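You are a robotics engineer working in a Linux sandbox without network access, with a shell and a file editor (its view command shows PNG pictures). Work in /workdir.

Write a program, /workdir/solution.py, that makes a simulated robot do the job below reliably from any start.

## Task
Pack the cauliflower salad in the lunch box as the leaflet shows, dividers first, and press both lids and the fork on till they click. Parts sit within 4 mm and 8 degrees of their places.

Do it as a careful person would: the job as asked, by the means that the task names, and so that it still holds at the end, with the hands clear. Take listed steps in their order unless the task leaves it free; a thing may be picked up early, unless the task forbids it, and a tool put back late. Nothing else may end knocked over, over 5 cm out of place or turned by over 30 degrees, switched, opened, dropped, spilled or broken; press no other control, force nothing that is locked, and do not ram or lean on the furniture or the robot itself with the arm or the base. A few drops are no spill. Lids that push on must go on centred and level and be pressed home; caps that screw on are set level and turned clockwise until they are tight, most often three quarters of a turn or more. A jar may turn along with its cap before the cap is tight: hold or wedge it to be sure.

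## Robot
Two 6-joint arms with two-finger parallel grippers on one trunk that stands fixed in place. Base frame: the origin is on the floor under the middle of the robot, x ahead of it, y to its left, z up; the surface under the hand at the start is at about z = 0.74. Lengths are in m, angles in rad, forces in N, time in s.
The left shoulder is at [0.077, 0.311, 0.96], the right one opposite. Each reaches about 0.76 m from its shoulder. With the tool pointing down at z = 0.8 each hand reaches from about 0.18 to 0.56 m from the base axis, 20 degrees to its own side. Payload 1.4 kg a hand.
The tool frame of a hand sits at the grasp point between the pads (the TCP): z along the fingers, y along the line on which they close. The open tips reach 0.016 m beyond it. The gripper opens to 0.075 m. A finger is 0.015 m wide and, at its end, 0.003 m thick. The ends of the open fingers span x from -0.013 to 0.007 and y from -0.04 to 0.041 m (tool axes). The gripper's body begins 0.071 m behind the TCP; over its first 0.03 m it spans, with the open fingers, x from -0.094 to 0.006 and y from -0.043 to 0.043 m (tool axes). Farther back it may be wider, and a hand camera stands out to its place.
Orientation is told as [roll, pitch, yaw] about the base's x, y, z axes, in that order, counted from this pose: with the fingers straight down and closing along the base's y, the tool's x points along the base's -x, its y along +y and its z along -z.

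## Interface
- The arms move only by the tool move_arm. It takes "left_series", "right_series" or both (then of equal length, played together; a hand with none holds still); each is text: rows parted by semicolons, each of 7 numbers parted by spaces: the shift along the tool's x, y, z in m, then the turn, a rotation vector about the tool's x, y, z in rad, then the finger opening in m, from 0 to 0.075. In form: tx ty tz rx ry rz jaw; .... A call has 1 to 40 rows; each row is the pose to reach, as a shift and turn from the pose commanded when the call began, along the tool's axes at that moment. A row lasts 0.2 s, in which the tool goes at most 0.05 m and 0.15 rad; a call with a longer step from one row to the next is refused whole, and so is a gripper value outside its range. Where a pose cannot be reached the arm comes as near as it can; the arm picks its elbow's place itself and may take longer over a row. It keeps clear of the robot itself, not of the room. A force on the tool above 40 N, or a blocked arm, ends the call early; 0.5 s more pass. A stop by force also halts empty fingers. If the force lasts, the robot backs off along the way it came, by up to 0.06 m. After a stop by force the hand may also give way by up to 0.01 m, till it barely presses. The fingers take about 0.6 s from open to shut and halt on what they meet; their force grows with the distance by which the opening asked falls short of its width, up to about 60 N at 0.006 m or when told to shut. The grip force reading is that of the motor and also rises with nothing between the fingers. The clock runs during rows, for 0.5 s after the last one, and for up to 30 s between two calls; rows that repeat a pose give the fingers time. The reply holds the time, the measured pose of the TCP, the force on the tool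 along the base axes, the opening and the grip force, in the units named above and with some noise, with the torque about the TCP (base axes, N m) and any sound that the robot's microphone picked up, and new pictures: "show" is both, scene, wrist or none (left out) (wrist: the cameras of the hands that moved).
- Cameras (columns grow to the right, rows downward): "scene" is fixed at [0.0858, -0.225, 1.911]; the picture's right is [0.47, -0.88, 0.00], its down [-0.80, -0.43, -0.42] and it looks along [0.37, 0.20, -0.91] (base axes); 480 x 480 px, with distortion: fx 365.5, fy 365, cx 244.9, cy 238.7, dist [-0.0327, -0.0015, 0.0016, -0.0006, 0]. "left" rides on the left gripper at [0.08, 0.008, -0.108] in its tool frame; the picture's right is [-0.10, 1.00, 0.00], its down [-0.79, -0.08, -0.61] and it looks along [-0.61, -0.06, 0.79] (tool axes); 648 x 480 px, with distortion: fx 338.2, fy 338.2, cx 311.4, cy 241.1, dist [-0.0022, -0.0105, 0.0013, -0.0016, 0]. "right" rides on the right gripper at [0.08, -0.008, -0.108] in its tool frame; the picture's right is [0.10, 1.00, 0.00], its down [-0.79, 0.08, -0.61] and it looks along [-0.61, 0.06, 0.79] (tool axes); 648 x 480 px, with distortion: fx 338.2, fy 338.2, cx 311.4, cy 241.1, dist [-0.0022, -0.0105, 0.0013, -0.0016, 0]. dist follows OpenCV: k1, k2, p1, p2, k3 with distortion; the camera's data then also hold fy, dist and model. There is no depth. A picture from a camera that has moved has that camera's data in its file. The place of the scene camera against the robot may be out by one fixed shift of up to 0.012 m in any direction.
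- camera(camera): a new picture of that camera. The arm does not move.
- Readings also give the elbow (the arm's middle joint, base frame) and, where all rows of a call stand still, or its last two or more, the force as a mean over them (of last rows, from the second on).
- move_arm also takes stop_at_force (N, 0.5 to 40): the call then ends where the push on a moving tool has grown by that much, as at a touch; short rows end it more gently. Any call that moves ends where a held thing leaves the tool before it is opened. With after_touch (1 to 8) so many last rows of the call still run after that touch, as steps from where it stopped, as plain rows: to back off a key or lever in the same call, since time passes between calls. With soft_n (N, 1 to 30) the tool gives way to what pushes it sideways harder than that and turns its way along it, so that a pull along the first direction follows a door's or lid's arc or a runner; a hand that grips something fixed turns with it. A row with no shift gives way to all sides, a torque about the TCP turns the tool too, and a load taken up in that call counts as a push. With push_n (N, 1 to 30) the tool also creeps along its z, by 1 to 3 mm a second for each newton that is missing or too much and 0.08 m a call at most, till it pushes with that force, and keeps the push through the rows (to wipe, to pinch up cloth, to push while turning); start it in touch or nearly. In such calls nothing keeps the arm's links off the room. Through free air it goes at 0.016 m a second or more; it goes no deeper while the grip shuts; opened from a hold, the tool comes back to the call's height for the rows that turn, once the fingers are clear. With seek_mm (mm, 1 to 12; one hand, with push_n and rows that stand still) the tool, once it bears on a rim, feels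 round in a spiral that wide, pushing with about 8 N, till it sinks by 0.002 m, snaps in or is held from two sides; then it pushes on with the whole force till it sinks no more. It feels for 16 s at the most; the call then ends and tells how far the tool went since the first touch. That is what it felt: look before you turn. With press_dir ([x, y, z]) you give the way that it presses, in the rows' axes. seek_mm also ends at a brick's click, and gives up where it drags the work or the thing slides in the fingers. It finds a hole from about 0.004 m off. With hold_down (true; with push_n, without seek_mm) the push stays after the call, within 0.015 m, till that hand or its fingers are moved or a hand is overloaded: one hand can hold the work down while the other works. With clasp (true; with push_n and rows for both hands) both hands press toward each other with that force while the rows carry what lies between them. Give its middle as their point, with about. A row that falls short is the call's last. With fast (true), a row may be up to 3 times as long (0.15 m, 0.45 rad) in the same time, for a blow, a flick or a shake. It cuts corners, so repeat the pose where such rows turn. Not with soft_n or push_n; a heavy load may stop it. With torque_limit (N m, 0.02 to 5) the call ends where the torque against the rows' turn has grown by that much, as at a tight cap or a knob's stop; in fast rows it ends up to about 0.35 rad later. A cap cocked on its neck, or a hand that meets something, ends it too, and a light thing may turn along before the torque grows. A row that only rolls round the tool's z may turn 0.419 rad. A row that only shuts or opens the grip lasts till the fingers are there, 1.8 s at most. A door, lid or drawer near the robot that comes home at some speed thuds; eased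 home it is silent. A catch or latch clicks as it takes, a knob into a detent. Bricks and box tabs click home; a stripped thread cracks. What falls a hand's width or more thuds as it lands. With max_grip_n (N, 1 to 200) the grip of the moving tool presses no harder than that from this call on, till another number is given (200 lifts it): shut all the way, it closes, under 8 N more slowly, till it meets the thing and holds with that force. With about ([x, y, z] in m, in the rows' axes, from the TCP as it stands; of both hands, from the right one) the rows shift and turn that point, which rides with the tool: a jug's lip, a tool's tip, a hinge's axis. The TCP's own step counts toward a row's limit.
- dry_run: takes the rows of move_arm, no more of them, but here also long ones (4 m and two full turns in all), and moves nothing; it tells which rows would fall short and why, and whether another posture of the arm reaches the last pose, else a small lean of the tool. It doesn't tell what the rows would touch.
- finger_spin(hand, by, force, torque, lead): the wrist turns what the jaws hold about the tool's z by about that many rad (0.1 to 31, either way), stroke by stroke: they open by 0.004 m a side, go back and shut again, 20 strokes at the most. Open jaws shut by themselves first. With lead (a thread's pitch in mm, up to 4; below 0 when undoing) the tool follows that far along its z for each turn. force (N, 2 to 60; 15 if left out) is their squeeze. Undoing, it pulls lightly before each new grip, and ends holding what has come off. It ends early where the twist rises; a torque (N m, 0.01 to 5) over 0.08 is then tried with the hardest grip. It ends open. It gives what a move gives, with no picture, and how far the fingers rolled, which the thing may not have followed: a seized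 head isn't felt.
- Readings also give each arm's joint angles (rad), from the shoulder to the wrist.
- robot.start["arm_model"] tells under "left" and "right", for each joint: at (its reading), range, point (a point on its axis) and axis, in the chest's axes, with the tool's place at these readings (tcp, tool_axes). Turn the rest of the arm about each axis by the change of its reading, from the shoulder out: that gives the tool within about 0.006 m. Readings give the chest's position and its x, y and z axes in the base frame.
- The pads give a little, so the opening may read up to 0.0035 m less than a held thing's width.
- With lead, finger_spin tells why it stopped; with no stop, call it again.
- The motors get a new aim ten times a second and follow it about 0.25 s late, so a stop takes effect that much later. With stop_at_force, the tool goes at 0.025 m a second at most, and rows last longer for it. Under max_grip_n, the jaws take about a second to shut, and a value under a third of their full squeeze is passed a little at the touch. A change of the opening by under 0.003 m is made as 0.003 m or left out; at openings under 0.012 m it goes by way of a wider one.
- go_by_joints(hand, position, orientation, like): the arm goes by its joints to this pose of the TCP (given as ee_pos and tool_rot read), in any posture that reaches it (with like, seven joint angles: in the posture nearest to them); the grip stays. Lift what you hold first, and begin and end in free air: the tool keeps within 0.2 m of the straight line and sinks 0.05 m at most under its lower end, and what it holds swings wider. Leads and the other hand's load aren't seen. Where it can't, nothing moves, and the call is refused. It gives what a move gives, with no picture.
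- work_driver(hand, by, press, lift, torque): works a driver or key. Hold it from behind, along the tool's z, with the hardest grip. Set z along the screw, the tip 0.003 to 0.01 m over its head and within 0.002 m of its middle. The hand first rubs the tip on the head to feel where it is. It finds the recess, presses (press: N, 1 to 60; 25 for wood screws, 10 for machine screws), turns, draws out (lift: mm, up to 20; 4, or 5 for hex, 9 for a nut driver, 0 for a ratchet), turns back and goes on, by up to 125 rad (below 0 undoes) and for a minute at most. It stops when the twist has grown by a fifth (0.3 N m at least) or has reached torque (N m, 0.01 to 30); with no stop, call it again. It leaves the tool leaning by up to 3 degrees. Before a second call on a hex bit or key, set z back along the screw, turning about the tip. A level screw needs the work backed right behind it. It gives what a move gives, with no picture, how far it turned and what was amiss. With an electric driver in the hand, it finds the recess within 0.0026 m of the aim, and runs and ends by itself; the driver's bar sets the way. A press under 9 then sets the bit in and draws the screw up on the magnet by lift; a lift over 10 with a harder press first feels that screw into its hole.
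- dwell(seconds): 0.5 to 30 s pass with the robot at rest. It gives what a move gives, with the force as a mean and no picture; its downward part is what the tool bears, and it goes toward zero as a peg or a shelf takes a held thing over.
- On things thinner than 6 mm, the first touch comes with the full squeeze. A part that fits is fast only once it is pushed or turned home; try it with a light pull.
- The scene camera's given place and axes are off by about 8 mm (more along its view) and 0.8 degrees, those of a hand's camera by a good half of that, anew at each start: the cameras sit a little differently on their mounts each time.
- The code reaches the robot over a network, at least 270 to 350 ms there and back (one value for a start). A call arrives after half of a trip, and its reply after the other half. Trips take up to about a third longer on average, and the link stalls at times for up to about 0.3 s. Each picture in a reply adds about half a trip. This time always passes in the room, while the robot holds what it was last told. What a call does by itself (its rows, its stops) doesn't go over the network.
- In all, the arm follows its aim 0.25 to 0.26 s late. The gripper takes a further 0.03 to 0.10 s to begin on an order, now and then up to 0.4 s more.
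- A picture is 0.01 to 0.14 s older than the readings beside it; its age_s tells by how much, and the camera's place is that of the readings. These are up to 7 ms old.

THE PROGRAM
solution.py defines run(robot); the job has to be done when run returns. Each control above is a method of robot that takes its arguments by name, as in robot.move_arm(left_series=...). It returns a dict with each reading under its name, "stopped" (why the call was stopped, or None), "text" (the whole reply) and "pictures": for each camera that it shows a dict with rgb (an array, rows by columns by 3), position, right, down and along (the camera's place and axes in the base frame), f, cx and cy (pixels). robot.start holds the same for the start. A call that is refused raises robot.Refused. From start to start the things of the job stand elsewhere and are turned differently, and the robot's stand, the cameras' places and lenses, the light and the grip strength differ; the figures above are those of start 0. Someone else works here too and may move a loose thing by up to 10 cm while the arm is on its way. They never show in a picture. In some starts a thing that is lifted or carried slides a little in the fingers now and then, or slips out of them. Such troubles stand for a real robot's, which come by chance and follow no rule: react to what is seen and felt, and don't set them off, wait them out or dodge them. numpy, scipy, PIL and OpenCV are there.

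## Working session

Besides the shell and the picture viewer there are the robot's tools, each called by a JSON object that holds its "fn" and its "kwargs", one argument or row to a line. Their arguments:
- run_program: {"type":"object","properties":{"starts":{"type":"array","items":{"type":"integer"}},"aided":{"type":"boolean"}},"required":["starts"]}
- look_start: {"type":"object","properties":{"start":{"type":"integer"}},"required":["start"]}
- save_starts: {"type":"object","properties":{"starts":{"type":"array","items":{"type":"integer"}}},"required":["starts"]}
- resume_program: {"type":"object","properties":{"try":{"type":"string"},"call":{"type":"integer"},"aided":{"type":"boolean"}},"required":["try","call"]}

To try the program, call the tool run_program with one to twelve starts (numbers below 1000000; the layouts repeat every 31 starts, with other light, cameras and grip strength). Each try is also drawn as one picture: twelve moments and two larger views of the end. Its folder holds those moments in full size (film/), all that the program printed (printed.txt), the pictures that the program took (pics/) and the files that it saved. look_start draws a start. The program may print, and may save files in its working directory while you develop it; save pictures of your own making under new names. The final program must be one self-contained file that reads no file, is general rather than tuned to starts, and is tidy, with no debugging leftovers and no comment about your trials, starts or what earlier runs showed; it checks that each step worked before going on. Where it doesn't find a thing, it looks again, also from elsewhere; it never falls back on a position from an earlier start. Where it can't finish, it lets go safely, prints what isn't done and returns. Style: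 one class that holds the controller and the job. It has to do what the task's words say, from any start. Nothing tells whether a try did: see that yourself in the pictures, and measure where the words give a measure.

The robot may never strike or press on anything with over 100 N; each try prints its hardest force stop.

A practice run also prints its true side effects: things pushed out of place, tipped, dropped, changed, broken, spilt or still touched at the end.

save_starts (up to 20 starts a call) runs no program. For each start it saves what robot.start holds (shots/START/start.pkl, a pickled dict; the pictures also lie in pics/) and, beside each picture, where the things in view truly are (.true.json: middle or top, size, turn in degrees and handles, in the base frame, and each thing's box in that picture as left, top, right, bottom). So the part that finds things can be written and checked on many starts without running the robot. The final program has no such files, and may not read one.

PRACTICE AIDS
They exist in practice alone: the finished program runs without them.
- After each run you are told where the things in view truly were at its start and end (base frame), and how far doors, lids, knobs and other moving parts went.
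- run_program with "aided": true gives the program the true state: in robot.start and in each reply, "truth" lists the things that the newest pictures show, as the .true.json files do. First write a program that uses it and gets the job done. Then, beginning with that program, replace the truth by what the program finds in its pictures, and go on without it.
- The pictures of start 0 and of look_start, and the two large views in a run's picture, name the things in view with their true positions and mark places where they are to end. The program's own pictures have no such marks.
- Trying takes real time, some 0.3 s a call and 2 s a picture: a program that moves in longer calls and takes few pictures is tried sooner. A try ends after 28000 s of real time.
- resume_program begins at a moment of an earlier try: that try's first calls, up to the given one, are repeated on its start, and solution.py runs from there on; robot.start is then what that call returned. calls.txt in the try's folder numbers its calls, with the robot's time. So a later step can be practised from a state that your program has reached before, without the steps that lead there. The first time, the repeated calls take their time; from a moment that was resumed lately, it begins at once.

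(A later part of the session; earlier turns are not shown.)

```bash
cd /workdir/dev; cat src/f_plan.py
```

```text
    # ------------------------------------------------------------------------------ planning

    def seat(self, kind, index):
        """The pose that a thing is to have in the end. The pot's lid goes where the pot stands."""
        pose = self.box @ kind.places[index]
        if kind is POT_LID:
            pose[:2, 3] = apply(self.of_kind(POT)[0].pose, POT.height * UP[None])[0, :2]
        return pose

    def appraise(self, arm, tools, jaw, blocks):
        """What it costs to work at each tool pose with this opening; infinite where it cannot be done,
        and more where the work has failed before."""
        room = np.minimum(self.reach(arm, tools), self.reach(arm, raised(tools, HOVER)))
        cost, ok = np.full(room.shape, np.inf), (room > 0) & (np.abs(tools[..., 2, 1]) < 0.9)
        free = np.concatenate([self.clearance(arm, batch, hand_points(jaw), blocks, 0.007)
                               for batch in np.array_split(tools[ok], 1 + ok.sum() // 1000)])
        slant = np.arccos(np.clip(-tools[ok][:, 2, 2], -1, 1))
        cost[ok] = (np.where(free > -0.001, ((0.007 - free) / 0.004) ** 2, np.inf) + ramp(room[ok], 0.2, 0)
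                    + 1.5 * np.maximum(slant - 0.35, 0)
                    + 4 * ramp(slant, 0.55, 0.95) * self.in_box(tools[ok][:, :3, 3]))
        for tool in self.shunned:
            alike = ramp((tools[..., :3, :3] * tool[:3, :3]).sum((-1, -2)), 2.4, 2.9)
            cost += alike * (length(tools[..., :3, 3] - tool[:3, 3]) < 0.015)
        return cost

    def cheapest(self, arm, thing, pose, grips, give=NO_SLACK, shove=NO_SLACK):
        """For each grip the least cost of having a thing at a pose, and the shove, turn and slack that
        give it. A steep slack is only for a thing that was taken lying at least as steep."""
        turns = frame(about(2, np.array(thing.kind.turns)))
        variants = (shove.poses[:, None, None] @ turns[:, None] @ give.poses).reshape(-1, 4, 4)
        extra = (shove.cost[:, None] + np.tile(give.cost, len(turns))).reshape(-1, 1)
        extra = np.where(variants[:, 2, 2:3] < np.minimum(0.6, -grips[:, 2, 2] - 0.05), np.inf, extra)
        blocks = thickened(self.obstacles(thing), apply(pose, UP[None] * thing.kind.height / 2)[0])
        cost = self.appraise(arm, (pose @ variants)[:, None] @ grips, thing.kind.width + 0.004, blocks) + extra
        return cost.min(0), variants[cost.argmin(0)]

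    def leeway(self, thing, index):
        """How the fingers may move a thing that is hard to get at as they take it: in the box they
        shove it toward its place, and on the lid they roll the fork."""
        if index is None or not self.in_box(middle_of(thing)):
            return NO_SLACK
        if thing.kind is FORK:
            return FORK.slacks[0]
        way = unit((self.seat(thing.kind, index)[:3, 3] - middle_of(thing)) * (1, 1, 0)) @ thing.pose[:3, :3]
        return Record(poses=frame(pos=np.outer(thing.kind.shoves, way)), cost=500 * np.array(thing.kind.shoves))

    def risk(self, thing, spots):
        """The risk, from 0 to 1, that a fallen thing goes over the table's front edge as it tumbles upright."""
        return has_fallen(thing) * ramp(spots[..., 0, 3] - self.board[0, 3] - TABLE_LOW[0], 0.13, 0.03)

    def spots(self, thing, count=8):
        """Free and level places on the table for a thing: first those that both arms reach best, and
        last those that are risky or where the work has failed before."""
        low, high = self.board[:2, 3] + TABLE_LOW + 0.015, self.board[:2, 3] + TABLE_HIGH - 0.015
        yaws = np.arange(4) * np.pi / 2 if len(thing.kind.turns) <= 2 else [0]
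        x, y, yaw = grid(np.arange(low[0], high[0], 0.02), np.arange(-0.4, 0.4, 0.02), yaws).T
        poses = frame(about(2, yaw), np.c_[x, y, 0 * x + TABLE + 0.01])
        points = apply(poses, thing.kind.edges * (1, 1, 0))
        height, step = self.ground(points)
        blocks = [block for block in self.obstacles(thing) if block.half[2] > BOARD.half[2] or block.half[0] < 0.1]
        blocks += [solid(self.box, BOX_SIZE), *carried(self.board, thing.kind.decoys)]
        room = nearest(points, blocks, 0.05).min(1)
        usable = ((points[..., :2] > low) & (points[..., :2] < high)).all((1, 2)) & (room > 0.012)
        usable &= (np.ptp(height, axis=1) == 0) & (step.min(1) > 0.006)
        poses[:, 2, 3] = height[:, 0]
        rank = np.max([length(poses[:, :3, 3] - shoulder) for shoulder in SHOULDER.values()], 0) - 2 * room
        rank += 0.3 * self.risk(thing, poses)
        for tool in self.shunned:
            rank += 0.1 * (length(poses[:, :2, 3] - tool[:2, 3]) < 0.045)
        chosen = []
        for i in np.nonzero(usable)[0][np.argsort(rank[usable])]:
            if all(np.hypot(x[i] - x[j], y[i] - y[j]) > 0.05 or yaw[i] != yaw[j] for j in chosen):
                chosen.append(i)
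            if len(chosen) == count * len(yaws):
                break
        return poses[chosen]

    def grips(self, thing):
        """The ways to grip a thing as it lies. Food at the wall leaves the hand only a narrow range of leans
        between the wall and the board, and the fingertips may have to stop a little short."""
        kind = thing.kind
        lying = kind.fallen_holds or kind.holds
        ways = lying if has_fallen(thing) else kind.holds
        if not kind.free or not self.at_wall(thing):
            return ways
        # The thing is round, so its frame can be spun till the usual grips shut along the wall as these do.
        usual, along = lying.poses[0, :2, 1], self.board[:3, 1] @ thing.pose[:3, :2]
        thing.pose = thing.pose @ level(0, 0, 0, np.arctan2(*along[::-1]) - np.arctan2(*usual[::-1]))
        lean, roll, short = grid(np.arange(0.76, 0.95, 0.02), (0, -0.1, -0.2), (0.002, 0.004, 0.006, 0.008)).T
        aims = frame(self.board[:3, :3] @ about(0, roll) @ attitude(0, lean), apply(thing.pose, 0.022 * UP[None]))
        poses = inverse(thing.pose) @ aims @ frame(pos=-PAD - np.outer(short, UP))
        cost = np.where(np.abs(poses[:, 2, 1]) < 0.45, 1 + (short / 0.003) ** 2 - roll, np.inf)
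        return either(ways, Record(poses=poses, cost=cost))

    def plan(self, thing, index):
        """The cheapest first leg toward a place in the box: straight there, or to a spot on the table
        from which either hand takes the thing anew. It is always to a spot if no place is given, and
        for a floret at the wall, which may lean more than it seems to. None if there is no way."""
        kind, ways = thing.kind, self.grips(thing)
        relay = index is None or kind is FLORET and self.at_wall(thing)
        grips, own = ways.poses, ways.cost
        takes = [self.cheapest(arm, thing, thing.pose, grips, shove=self.leeway(thing, index)) for arm in self.arms]
        leaves = [0 * own if index is None else
                  self.cheapest(arm, thing, self.seat(kind, index), grips, kind.slacks[index])[0] for arm in self.arms]

        def legs(spot, ends, rest):
            for arm, (take, turns), end in zip(self.arms, takes, ends):
                i = np.argmin(own + take + end)
                yield Record(arm=arm, hold=grips[i], turn=turns[i], spot=spot, cost=own[i] + take[i] + end[i] + rest)

        best = min(legs(None, leaves, np.inf if relay else 0), key=lambda leg: leg.cost)
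        least = RELAY + min((own + take).min() for take, _ in takes) + min((own + leave).min() for leave in leaves)
        for spot in self.spots(thing) if kind is not DIVIDER else ():
            if best.cost > least + 0.1:
                there = [self.cheapest(arm, thing, spot, grips, kind.table_slack)[0] for arm in self.arms]
                rest = min((own + self.cheapest(arm, thing, spot, grips)[0] + leave).min()
                           for arm, leave in zip(self.arms, leaves)) + RELAY + 3 * self.risk(thing, spot)
                best = min(best, *legs(spot, there, rest), key=lambda leg: leg.cost)
        return best if np.isfinite(best.cost) else None

    def opening(self, thing, tool, width):
        """The opening that leaves the fingers as clear of the thing as of all that they open toward."""
        jaws = np.minimum(width + np.arange(0.004, 0.025, 0.001), OPEN)
        blocks = thickened(self.obstacles(thing), tool[:3, 3])
        points = apply(tool, np.array([hand_points(jaw) for jaw in jaws]))
        gaps = np.minimum(points[..., 2] - TABLE, nearest(points, blocks, 0.05))
        nearing = gaps < gaps[0] - 0.04 * (jaws - jaws[0])[:, None]
        return jaws[np.argmax(np.minimum((jaws - width) / 2, np.where(nearing, gaps, np.inf).min(1)))]

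    # ------------------------------------------------------------------------------ taking and leaving

    def line_up(self, arm, goal, entry, lever):
        """Sinks to the entry height over a pose of the tool, a little aside if that is clearer of the
        rims on the way. Tells whether it got there."""
        asides = frame(pos=grid(*[np.linspace(-0.004, 0.004, 5)] * 2, [0]))
        ways = asides[:, None] @ self.above(arm, goal, np.linspace(entry, max(entry, 0.04), 5))
        room = self.clearance(arm, ways, self.bulk(arm), thickened(self.obstacles(arm.held), goal[:3, 3]), 0.008)
        aside = asides[np.argmin(((0.008 - room) ** 2).sum(1) + 0.5 * length(asides[:, :3, 3]) ** 2)]
        for height in [height for height in (0.058, 0.035) if height > entry + 0.005] + [entry]:
            stage = aside @ self.above(arm, goal, height)
            self.creep(arm, stage, lever)
        if self.held_up(arm, stage) and self.creep(arm, stage, lever) and self.held_up(arm, stage):
            return False
        self.settle(arm, self.above(arm, goal, entry), lever)
        return True

    def lower(self, arm, goal, heights, lever):
        """Sinks through these heights over a pose unless it is held up. Tells how far above the pose the tool ends."""
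        for stage in self.above(arm, goal, heights):
            self.creep(arm, stage, lever, free=False)
            if length(offset(self.tool(arm), stage)[:3]) > 0.0025:
                self.creep(arm, stage, lever, free=False)
            if self.tool(arm)[2, 3] > stage[2, 3] + 0.006:
                break
        return self.tool(arm)[2, 3] - goal[2, 3]

    def pick(self, thing, leg):
        """Takes a thing up as planned. Tells whether it is in the hand."""
        arm, kind = leg.arm, thing.kind
        planned = thing.pose @ leg.turn @ leg.hold
        if not self.travel(arm, self.above(arm, planned, HOVER)):
            return False
        view = self.look(arm)
        if self.in_box(middle_of(thing)):
            self.follow_box(view)
        thing.sure = self.confirm(thing, [view])
        goal = thing.pose @ leg.turn @ leg.hold
        if not thing.sure or length(offset(goal, planned)[:3]) > 0.012 or self.reach(arm, goal) < -0.015:
            return False
        jaw = self.opening(thing, goal, kind.width)
        self.set_jaw(arm, jaw)
        down = self.line_up(arm, goal, 0.02, 0.04) and self.lower(arm, goal, (0.01, 0), 0.04) < 0.005
        if down:
            self.set_jaw(arm, 0, max_grip_n=kind.squeeze)
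        if not down or abs(arm.width - kind.width) > 0.006:
            self.set_jaw(arm, jaw)
            self.rise(arm)
            thing.sure = False
            return False
        # The fingers centre the thing between them and turn it square to them.
        meant, thing.pose = inverse(leg.hold), thing.pose @ leg.turn
        miss = offset(inverse(self.tool(arm)) @ thing.pose, meant) * (1, 0, 1, 0, 1, 0)
        arm.held, arm.grip = thing, inverse(moved(meant, miss))
        foot = thing.pose[:3, 3]
        if kind is DIVIDER and not self.in_box(foot) and foot[2] > self.ground(foot)[0] + 0.002:
            self.room = self.room + carried(thing.pose, [RACK])
        self.rise(arm)
        return arm.held is not None

    def check_grip(self, arm, view):
        """Corrects where the held thing sits in the fingers. If it has swung round between them,
        that counts as a slip."""
        thing, tool, best = arm.held, self.tool(arm), None
        for slide, swing in [(0, 0), *thing.kind.slips]:
            guess = tool @ frame(about(1, swing), PAD + (slide, 0, 0)) @ frame(pos=-PAD) @ inverse(arm.grip)
            spread = [0.003, 0.0007, 0.003, 0.005, 0.03, 0.005]
            found = fit([view], guess, thing.kind.held_parts, spread, (20, 12, 6, 4), axes=tool[:3, :3])
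            found.score = found.share * float(ramp(found.seen, 0.1, 0.3)) - 0.15 * bool(swing) - 4 * abs(slide)
            best = found if best is None or found.score > best.score else best
        self.last_grip = best
        if best.score > 0.25:
            arm.slipped |= length(offset(best.pose @ arm.grip, tool)[3:]) > 0.15
            arm.grip = inverse(best.pose) @ tool
        thing.pose = tool @ inverse(arm.grip)

    def put(self, arm, spot, index):
        """Sets the held thing down on a spot, or else at its place. Tells whether it did."""
        thing, kind, doubt = arm.held, arm.held.kind, True
        for _ in range(4):
            target, give = (self.seat(kind, index), kind.slacks[index]) if spot is None else (spot, kind.table_slack)
            cost, (variant,) = self.cheapest(arm, thing, target, arm.grip[None], give)
            planned = target @ variant @ arm.grip
            there = np.isfinite(cost[0]) and self.travel(arm, raised(planned, HOVER))
            if not np.isfinite(cost[0]) or not arm.held:
                return False
            if not there:
                self.shunned.append(planned)
                continue
            view = self.look(arm)
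            self.check_grip(arm, view)
            if spot is None:
                if not self.follow_box(view) and doubt:
                    doubt = False
                    self.recover_box(self.other(arm))
                    if not arm.held:
                        return False
                    continue
                target = self.seat(kind, index)
            if length(offset(target @ variant @ arm.grip, planned) * (1, 1, 1, 0.1, 0.1, 0.1)) < 0.012:
                return self.set_down(arm, target, variant, index if spot is None else None)
        return False

    def waiting_pose(self, arm, goal):
        """Where the tool waits over a goal: for a divider, on the shoulder's arc through the gate."""
        if arm.held.kind is not DIVIDER:
            return raised(goal, arm.held.kind.descent[0])
        q = self.joints(arm, raised(goal, GATE))
        if np.isfinite(q).all():
            q[1] += np.clip(self.tool(arm)[2, 3] - goal[2, 3] - GATE, 0.01, 0.022) / jacobian(arm.side, q)[2, 1]
        return true_tool(arm.side, arm.errors, q if np.isfinite(q).all() else arm.q)

    def aim_over(self, arm, index, variant, lever, recheck):
        """Lines the held thing up over its place by sight."""
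        thing, kind = arm.held, arm.held.kind
        for _ in range(3):
            view = self.look(arm)
            if recheck:
                self.check_grip(arm, view)
            seen, wanted = self.follow_box(view), self.waiting_pose(arm, self.seat(kind, index) @ variant @ arm.grip)
            miss = length((apply(thing.pose, kind.edges) - apply(wanted @ inverse(arm.grip), kind.edges))[:, :2]).mean()
            if miss < 0.001 or not self.settle(arm, wanted, lever) or not seen or arm.slipped:
                break

    def slot_in(self, arm, goal, heights, lever):
        """Like lower, for a divider. Joints that start off together stick and slip unevenly, so the
        shoulder alone takes it through the gate."""
        self.swing(arm, goal[2, 3] + GATE - 0.013 - self.tool(arm)[2, 3])
        short = self.tool(arm)[2, 3] - goal[2, 3]
        return short if short > GATE - 0.004 else self.lower(arm, goal, heights, lever)

    def set_down(self, arm, target, variant, index):
        """Lowers the held thing and lets it go. If it is held up over its place, it is lifted and offered anew."""
        thing, kind = arm.held, arm.held.kind
        lever = length(apply(inverse(arm.grip), kind.edges)).max()
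        nudges, slotted = kind.nudges if index is not None else [(0, 0)], kind is DIVIDER and index is not None
        for tries, nudge in enumerate(nudges):
            pose = shift(*nudge, 0 if index is None else kind.rest) @ variant
            goal = target @ pose @ arm.grip
            if tries:
                tool = self.tool(arm)
                self.creep(arm, raised(tool, goal[2, 3] + kind.descent[0] + 0.003 - tool[2, 3]), lever, free=False)
            elif not self.line_up(arm, goal, kind.descent[0], lever):
                break
            if not arm.slipped and index is not None:
                self.aim_over(arm, index, pose, lever, tries > 0 or slotted)
                target = self.seat(kind, index)
                goal = target @ pose @ arm.grip
            short = 1 if arm.slipped else (self.slot_in if slotted else self.lower)(arm, goal, kind.descent[1:], lever)
            if index is not None and not self.clicked and short < 0.011 and (short > 0.003 or kind.free):
                self.settle(arm, goal, lever, free=False)
                short = self.tool(arm)[2, 3] - goal[2, 3]
            home = short < (0.003 if kind.press and tries < len(nudges) - 1 else 0.005)
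            if kind is FORK and index is not None:      # it would roll over on the lip of its clip
                home &= abs((self.tool(arm) - goal)[:3, 3] @ target[:3, 1]) < 0.002
            if home and kind is POT_LID and index is not None and not arm.slipped and not self.clicked:
                self.check_grip(arm, self.look(arm))
                home = length((self.tool(arm) - goal)[:2, 3]) < 0.005
            if arm.slipped:
                break
            if home or self.clicked:
                self.release(arm)
                thing.pose = target @ level(0, 0, 0, yaw_of(variant))
                return True
            if slotted and tries and short < GATE - 0.012:      # it is askew in the fingers, and jams
                break
        self.shunned.append(goal)
        self.rise(arm, max(target[2, 3] + HOVER - thing.pose[2, 3], 0.03) if arm.held else HOVER)
        return False

    def release(self, arm):
        """Opens the fingers, wider if the thing is tilted and needs room to right itself, and lifts them."""
        thing, tool, arm.held = arm.held, self.tool(arm), None
        width = max(arm.width + 0.001, thing.kind.width - 0.001)
        swing = 1.5 * thing.kind.height * abs(thing.pose[:2, 2] @ tool[:2, 1])
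        self.set_jaw(arm, self.opening(thing, tool, width + swing))
        if arm.width < arm.jaw - 0.001:     # the fingers are wedged between walls, and would lift the box
            self.set_jaw(arm, (width + arm.width) / 2)
        self.rise(arm, plumb=abs(tool[2, 1]) < 0.3)

    def straighten(self, arm):
        """Sets the held divider square in the fingers: they hold it lightly and stand it on the table.
        As one end may hang low, it goes there high above all else."""
        thing, lever = arm.held, 0.1
        self.rise(arm, 0.04)
        for spot in self.spots(thing, 20) if arm.held else ():
            cost, (variant,) = self.cheapest(arm, thing, spot, arm.grip[None])
            goal, down = spot @ variant @ arm.grip, False
            if np.isfinite(cost[0]) and self.travel(arm, raised(goal, HOVER + 0.04), 0.045):
                down = self.lower(arm, goal, (0.07, 0.04, 0.02, 0), lever) < 0.035 and arm.held
                if down:
                    self.set_jaw(arm, 0, max_grip_n=4)
                    self.settle(arm, raised(goal, -0.003), lever, free=False)
                    self.set_jaw(arm, 0, max_grip_n=DIVIDER.squeeze)
                    arm.grip = inverse(level(*thing.pose[:2, 3], spot[2, 3], yaw_of(thing.pose))) @ self.tool(arm)
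                self.rise(arm, HOVER + 0.02)
            if down or not arm.held:
                return

    def set_aside(self, arm):
        """Leaves the held thing on a free spot of the table."""
        thing = arm.held
        for spot in self.spots(thing, 20):
            if not arm.held or self.put(arm, spot, None):
                break
        thing.sure = False

    def let_go(self, arm):
        """Frees the hand: on a free spot if there is one, else on whatever is below it."""
        self.set_aside(arm)
        if arm.held:
            start = self.tool(arm)
            path = line(start, raised(start, TABLE - arm.held.pose[2, 3]), step=0.005)
            self.drive(arm, path[np.logical_and.accumulate(self.reach(arm, path) > -0.02)], stop_at_force=12)
        if arm.held:
            self.release(arm)

    def side_strokes(self, thing, index):
        """Paths on which the backs of the shut fingers push a thing toward its place, and their cost."""
        way, gap = PUSHES[:, :3, 1], (self.seat(thing.kind, index) - thing.pose)[:3, 3] * (1, 1, 0)
        along = way @ gap
        side, miss = np.sign(along), length(gap - along[:, None] * way)
        stops = np.array([-0.004 * side, 0.4 * along, along, -0.001 * side]) - side * (thing.kind.width / 2 + 0.005)
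        return frame(pos=top_of(thing) + stops[..., None] * way) @ PUSHES, np.where(miss < 0.0025, 1000 * miss, np.inf)

    def top_strokes(self, thing, index):
        """Paths on which a fingertip on top of a thing draws it into the open, or toward its place if it
        could not be taken there either, and their cost. One that may roll is touched behind its top."""
        ways = ring(0.028, 0)[::5] @ self.box[:3, :3].T
        room = nearest(middle_of(thing) + ways, self.obstacles(thing), 0.05)
        way, rolls, pose = ways[room.argmax()], thing.kind is FLORET or has_fallen(thing), thing.pose
        thing.pose = frame(pos=0.7 * way) @ pose
        helps = room.max() > 0.015 and (rolls or self.plan(thing, index))
        thing.pose = pose
        if not helps:
            gap = (self.seat(thing.kind, index) - pose)[:3, 3] * (1, 1, 0)
            way = gap + 0.006 * unit(gap)       # the soft arm loses that much of a stroke
        touches = top_of(thing) + np.outer((-0.007,) if rolls else (0, 0.01, -0.01), unit(way))
        paths = frame(pos=np.array([touches, touches + (1 + 0.25 * rolls) * way]))[:, :, None] @ PUSHES
        cost = 2 * (1 - np.abs(PUSHES[:, :3, 1] @ unit(way))) + 100 * length(touches - touches[0])[:, None]
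        return paths.reshape(2, -1, 4, 4), np.inf if rolls and not helps else cost.ravel()

    def slide(self, thing, index, strokes):
        """Slides a thing over the box's floor on the best of these strokes. Tells whether there was one."""
        paths, extra = strokes(thing, index)
        blocks = thickened(self.obstacles(thing), middle_of(thing))
        costs = [2 * self.appraise(arm, paths, 0, blocks).max(0) + extra for arm in self.arms]
        side, best = np.unravel_index(np.argmin(costs), np.shape(costs))
        arm = self.arms[side]
        if not np.isfinite(costs[side][best]) or not self.travel(arm, raised(paths[0, best], HOVER)):
            return False
        self.set_jaw(arm, 0)
        view = self.look(arm)
        if self.follow_box(view) and self.confirm(thing, [view]):
            start, *stops = strokes(thing, index)[0][:, best]
            if self.line_up(arm, start, 0.02, 0.04) and self.lower(arm, start, (0.01, 0), 0.04) < 0.018:
                for stop in stops:
                    self.creep(arm, stop, 0.04, free=False)
                thing.pose = frame(pos=(self.tool(arm) - start)[:3, 3] * (1, 1, 0)) @ thing.pose
            self.rise(arm)
        thing.sure, thing.tries = False, thing.tries + 1
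        return True

    def press(self, thing):
        """Presses on a thing with the fingertips, harder and harder, till it clicks."""
        jaw, point = thing.kind.press
        heading, lean = grid((0, np.pi) if jaw else ROUND, np.arange(-0.2, 0.92, 0.05)).T
        tips = np.c_[np.where(lean > 0, 0.007, -0.005), 0 * lean, 0.016 + 0 * lean]
        holds = frame(attitude(heading, lean), point) @ frame(pos=-tips)
        costs = []
        for arm in self.arms:
            tools = thing.pose @ holds
            room = np.minimum(self.reach(arm, tools), self.reach(arm, raised(tools, HOVER)))
            free = self.clearance(arm, tools, hand_points(jaw), self.obstacles(thing), 0.01)
            cost = ramp(room, 0.4, 0) + np.abs(lean - 0.1) - 50 * free
            costs.append(np.where((room > 0.05) & (free > 0), cost, np.inf))
        side, best = np.unravel_index(np.argmin(costs), np.shape(costs))
        arm = self.arms[side]
        if not np.isfinite(costs[side][best]) or not self.travel(arm, raised(thing.pose @ holds[best], HOVER)):
            return
        self.set_jaw(arm, jaw)
        view = self.look(arm)
        self.follow_box(view)
        if not self.confirm(thing, [view], 0.03) or self.misplacement(thing, thing.place) > 1.2:
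            return
        goal = raised(level(*thing.pose[:3, 3], yaw_of(thing.pose)) @ holds[best], -0.002)
        self.line_up(arm, goal, 0.012, 0.03)
        self.lower(arm, goal, (0,), 0.03)
        tip = apply(forward(arm.side, arm.q), tips[best][None])[0]
        rest, per_newton = arm.aim, -jacobian(arm.side, arm.q, tip)[2] / JOINT_STIFFNESS
        for force in range(4, 40, 3):
            stopped = self.play(arm, [rest + force * per_newton] * 3, jaw)
            self.last_force = force
            if stopped or self.clicked or arm.force[2] > 33:
                break
        if not stopped:
            self.play(arm, [rest + force * per_newton / 2, rest, rest], jaw)
        self.rise(arm)
```

```bash
cd /workdir/dev; cat src/g_job.py
```

```text
    # ------------------------------------------------------------------------------ the job

    def misplacement(self, thing, index):
        """How far a thing is from a place, as a share of the 4 mm and 8 degrees that are allowed.
        A divider is judged by its ends, which have to be between the ribs."""
        kind = thing.kind
        gap = inverse(self.seat(kind, index)) @ thing.pose
        turns = np.abs((yaw_of(gap) - np.array(kind.turns) + np.pi) % (2 * np.pi) - np.pi)
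        turn = 0 if len(turns) > 2 else turns.min()
        x, y, z = apply(gap, UP[None] * kind.height / 2)[0]
        away = abs(y) + turn * PLATE_BODY.half[0] if kind is DIVIDER else np.hypot(x, y)
        return max(away / 0.004, (z - kind.height / 2) / 0.005, np.hypot(tilt_of(gap), turn) / np.radians(8))

    def next_move(self, kind):
        """The thing to be packed next and the number of its place. What lies amiss in the box comes
        first, and places at the walls come before those in the middle."""
        own = self.of_kind(kind)
        free = [i for i in range(len(kind.places)) if i not in [thing.place for thing in own]]
        loose = [thing for thing in own if thing.place is None]
        moves = [(thing, i) for thing in loose if self.in_box(middle_of(thing)) for i in free]
        if moves:
            return min(moves, key=lambda move: (kind.places[move[1]][0, 3] == 0,
                                                length(self.seat(kind, move[1])[:3, 3] - middle_of(move[0]))))
        return min(loose, key=lambda thing: thing.tries + length(middle_of(thing) - self.box[:3, 3])), free[0]

    def advance(self, thing, index):
        """Brings a thing one step nearer to its place: by a push if that is enough, else in the fingers."""
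        kind, boxed, self.clicked = thing.kind, self.in_box(middle_of(thing)), False
        amiss = self.misplacement(thing, index)
        if not kind.press and amiss < self.allowance(thing):
            thing.place, thing.fast = index, kind is DIVIDER
            return
        leg = self.plan(thing, index)
        pushable = kind is CUCUMBER and boxed and tilt_of(thing.pose) < 0.06
        if pushable and (not leg or amiss < 4 and thing.tries < 8) and self.slide(thing, index, self.side_strokes):
            return
        if leg:
            self.carry(thing, index, leg)
        elif kind.press and amiss < 1.2:
            self.fasten(thing, index)
        elif kind.free and amiss < 0.9:     # within the tolerance, and there is no sure way to do better
            thing.place, thing.tries = index, max(thing.tries, 5)
        else:
            if boxed and kind.free:
                self.free_up(thing, index)
            thing.sure, thing.tries = False, thing.tries + 1

    def free_up(self, thing, index):
        """Helps the fingers to get at a thing in the box. A neighbour is taken out again, or the thing
        is drawn into the open, which may tip an upright floret and is a last resort for that."""
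        if thing.kind is CUCUMBER and thing.tries % 10 < 8 and self.slide(thing, index, self.top_strokes):
            return
        others = [other for other in self.of_kind(thing.kind) if other is not thing and self.in_box(middle_of(other))]
        for other in sorted(others, key=lambda other: length(middle_of(other) - middle_of(thing))):
            leg = length(middle_of(other) - middle_of(thing)) < 0.08 and self.plan(other, None)
            if leg:
                other.place = None
                self.carry(other, None, leg)
                return
        if has_fallen(thing) or thing.tries > 4:
            self.slide(thing, index, self.top_strokes)

    def deliver(self, arm, spot, index):
        """Tries more than one way of setting the held thing down. Tells whether one worked."""
        kind, grip = arm.held.kind, arm.grip
        for tries in range(1 if spot is not None else 7 if kind is DIVIDER else 2):
            if tries and kind is DIVIDER:
                self.follow_box(self.look(arm))
                arm.grip = grip
                self.straighten(arm)
            if arm.held and self.put(arm, spot, index):
                return True
            if not arm.held:
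                break
        return False

    def carry(self, thing, index, leg):
        """Carries a thing along one leg, and checks how it has come to rest."""
        kind, boxed = thing.kind, self.in_box(middle_of(thing))
        askew = has_fallen(thing) or kind is FLORET and self.at_wall(thing)
        meant = thing.pose @ leg.turn @ leg.hold
        picked = self.pick(thing, leg)
        thing.tries += bool(boxed or not picked)
        if not picked:
            self.shunned.append(meant)
            return
        arm = leg.arm
        if not self.deliver(arm, leg.spot, index):
            thing.tries += 1
            if arm.held:
                self.let_go(arm)
        elif leg.spot is not None:
            thing.sure = not askew and self.confirm(thing, [self.look(arm)])
        elif kind.press:
            self.fasten(thing, index)
        else:
            view, thing.place = self.look(arm), index
            if not (self.follow_box(view) and self.confirm(thing, [view]) and self.misplacement(thing, index) < 0.6):
                self.inspect([thing])
            if kind is DIVIDER and thing.place is not None:
                thing.fast, thing.pose = True, self.seat(kind, index)

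    def fasten(self, thing, index):
        """Presses home a thing that lies on its place, unless it has clicked already."""
        thing.place = index
        if not self.clicked and (thing.kind is not FORK or self.inspect([thing])):
            self.press(thing)
        if self.clicked:
            thing.fast, thing.sure, thing.pose = True, True, self.seat(thing.kind, index)
        else:
            thing.place, thing.sure = None, False

    @staticmethod
    def allowance(thing):
        """The misplacement that passes. It leaves room for errors of measurement, less after each try."""
        return min(0.72 + 0.04 * thing.tries, 1.0)

    def inspect(self, things):
        """Measures packed things from three sides; those that are amiss count as loose again."""
        views = self.look_around(np.mean([middle_of(thing) for thing in things], 0))
        for thing in things:
            thing.sure = self.confirm(thing, views, 0.03)
            if thing.sure and thing.kind in (FLORET, FORK):     # one that has fallen over looks much the same
                pose = self.examine(thing.kind, thing.pose, views, self.screens(thing)).pose
                if tilt_of(pose) > (0.5 if thing.kind is FLORET else min(0.3 + 0.1 * thing.tries, 0.8)):
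                    thing.pose = pose
            if not thing.sure or self.misplacement(thing, thing.place) > self.allowance(thing):
                thing.place = None
        return all(thing.place is not None for thing in things)

    def pack(self, kind):
        for _ in range(10 * len(kind.places) + 10):
            own = self.of_kind(kind)
            doubtful = [thing for thing in self.things
                        if not thing.sure and (thing.kind is kind or self.in_box(middle_of(thing)))]
            if self.missing(kind) and all(thing.place is not None for thing in own):
                self.survey()
                if self.missing(kind):
                    raise RuntimeError(f"a {kind.name} was not found")
            elif doubtful:
                self.study(doubtful[0])
            elif any(thing.place is None for thing in own):
                self.advance(*self.next_move(kind))
            elif not kind.free or self.inspect(own):
                return
        raise RuntimeError(f"a {kind.name} is not in its place")

    def prepare(self):
        self.locate_box()
        for arm in (self.right, self.left):
            self.calibrate(arm)
        self.sightings = []
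        self.survey()

    def review(self):
        """Measures the loose food once more before the lid shuts it in, and repacks what has shifted."""
        for kind in (FLORET, CUCUMBER):
            for thing in self.of_kind(kind):
                thing.tries = max(thing.tries, 2)
            self.pack(kind)

    def work(self):
        try:
            self.prepare()
            for kind in STEPS:
                if kind is BOX_LID:
                    self.review()
                self.pack(kind)
        except (RuntimeError, ValueError, IndexError, cv2.error, self.robot.Refused) as trouble:
            print("Stopped:", trouble)
        for arm in self.arms:
            if arm.held:
                self.let_go(arm)
            self.park(arm)
        undone = [kind.name for kind in STEPS
                  if sum(thing.place is not None for thing in self.of_kind(kind)) < len(kind.places)]
        print("Not done: " + ", ".join(undone) if undone else "The lunch box is packed and shut, with the fork on it.")
```

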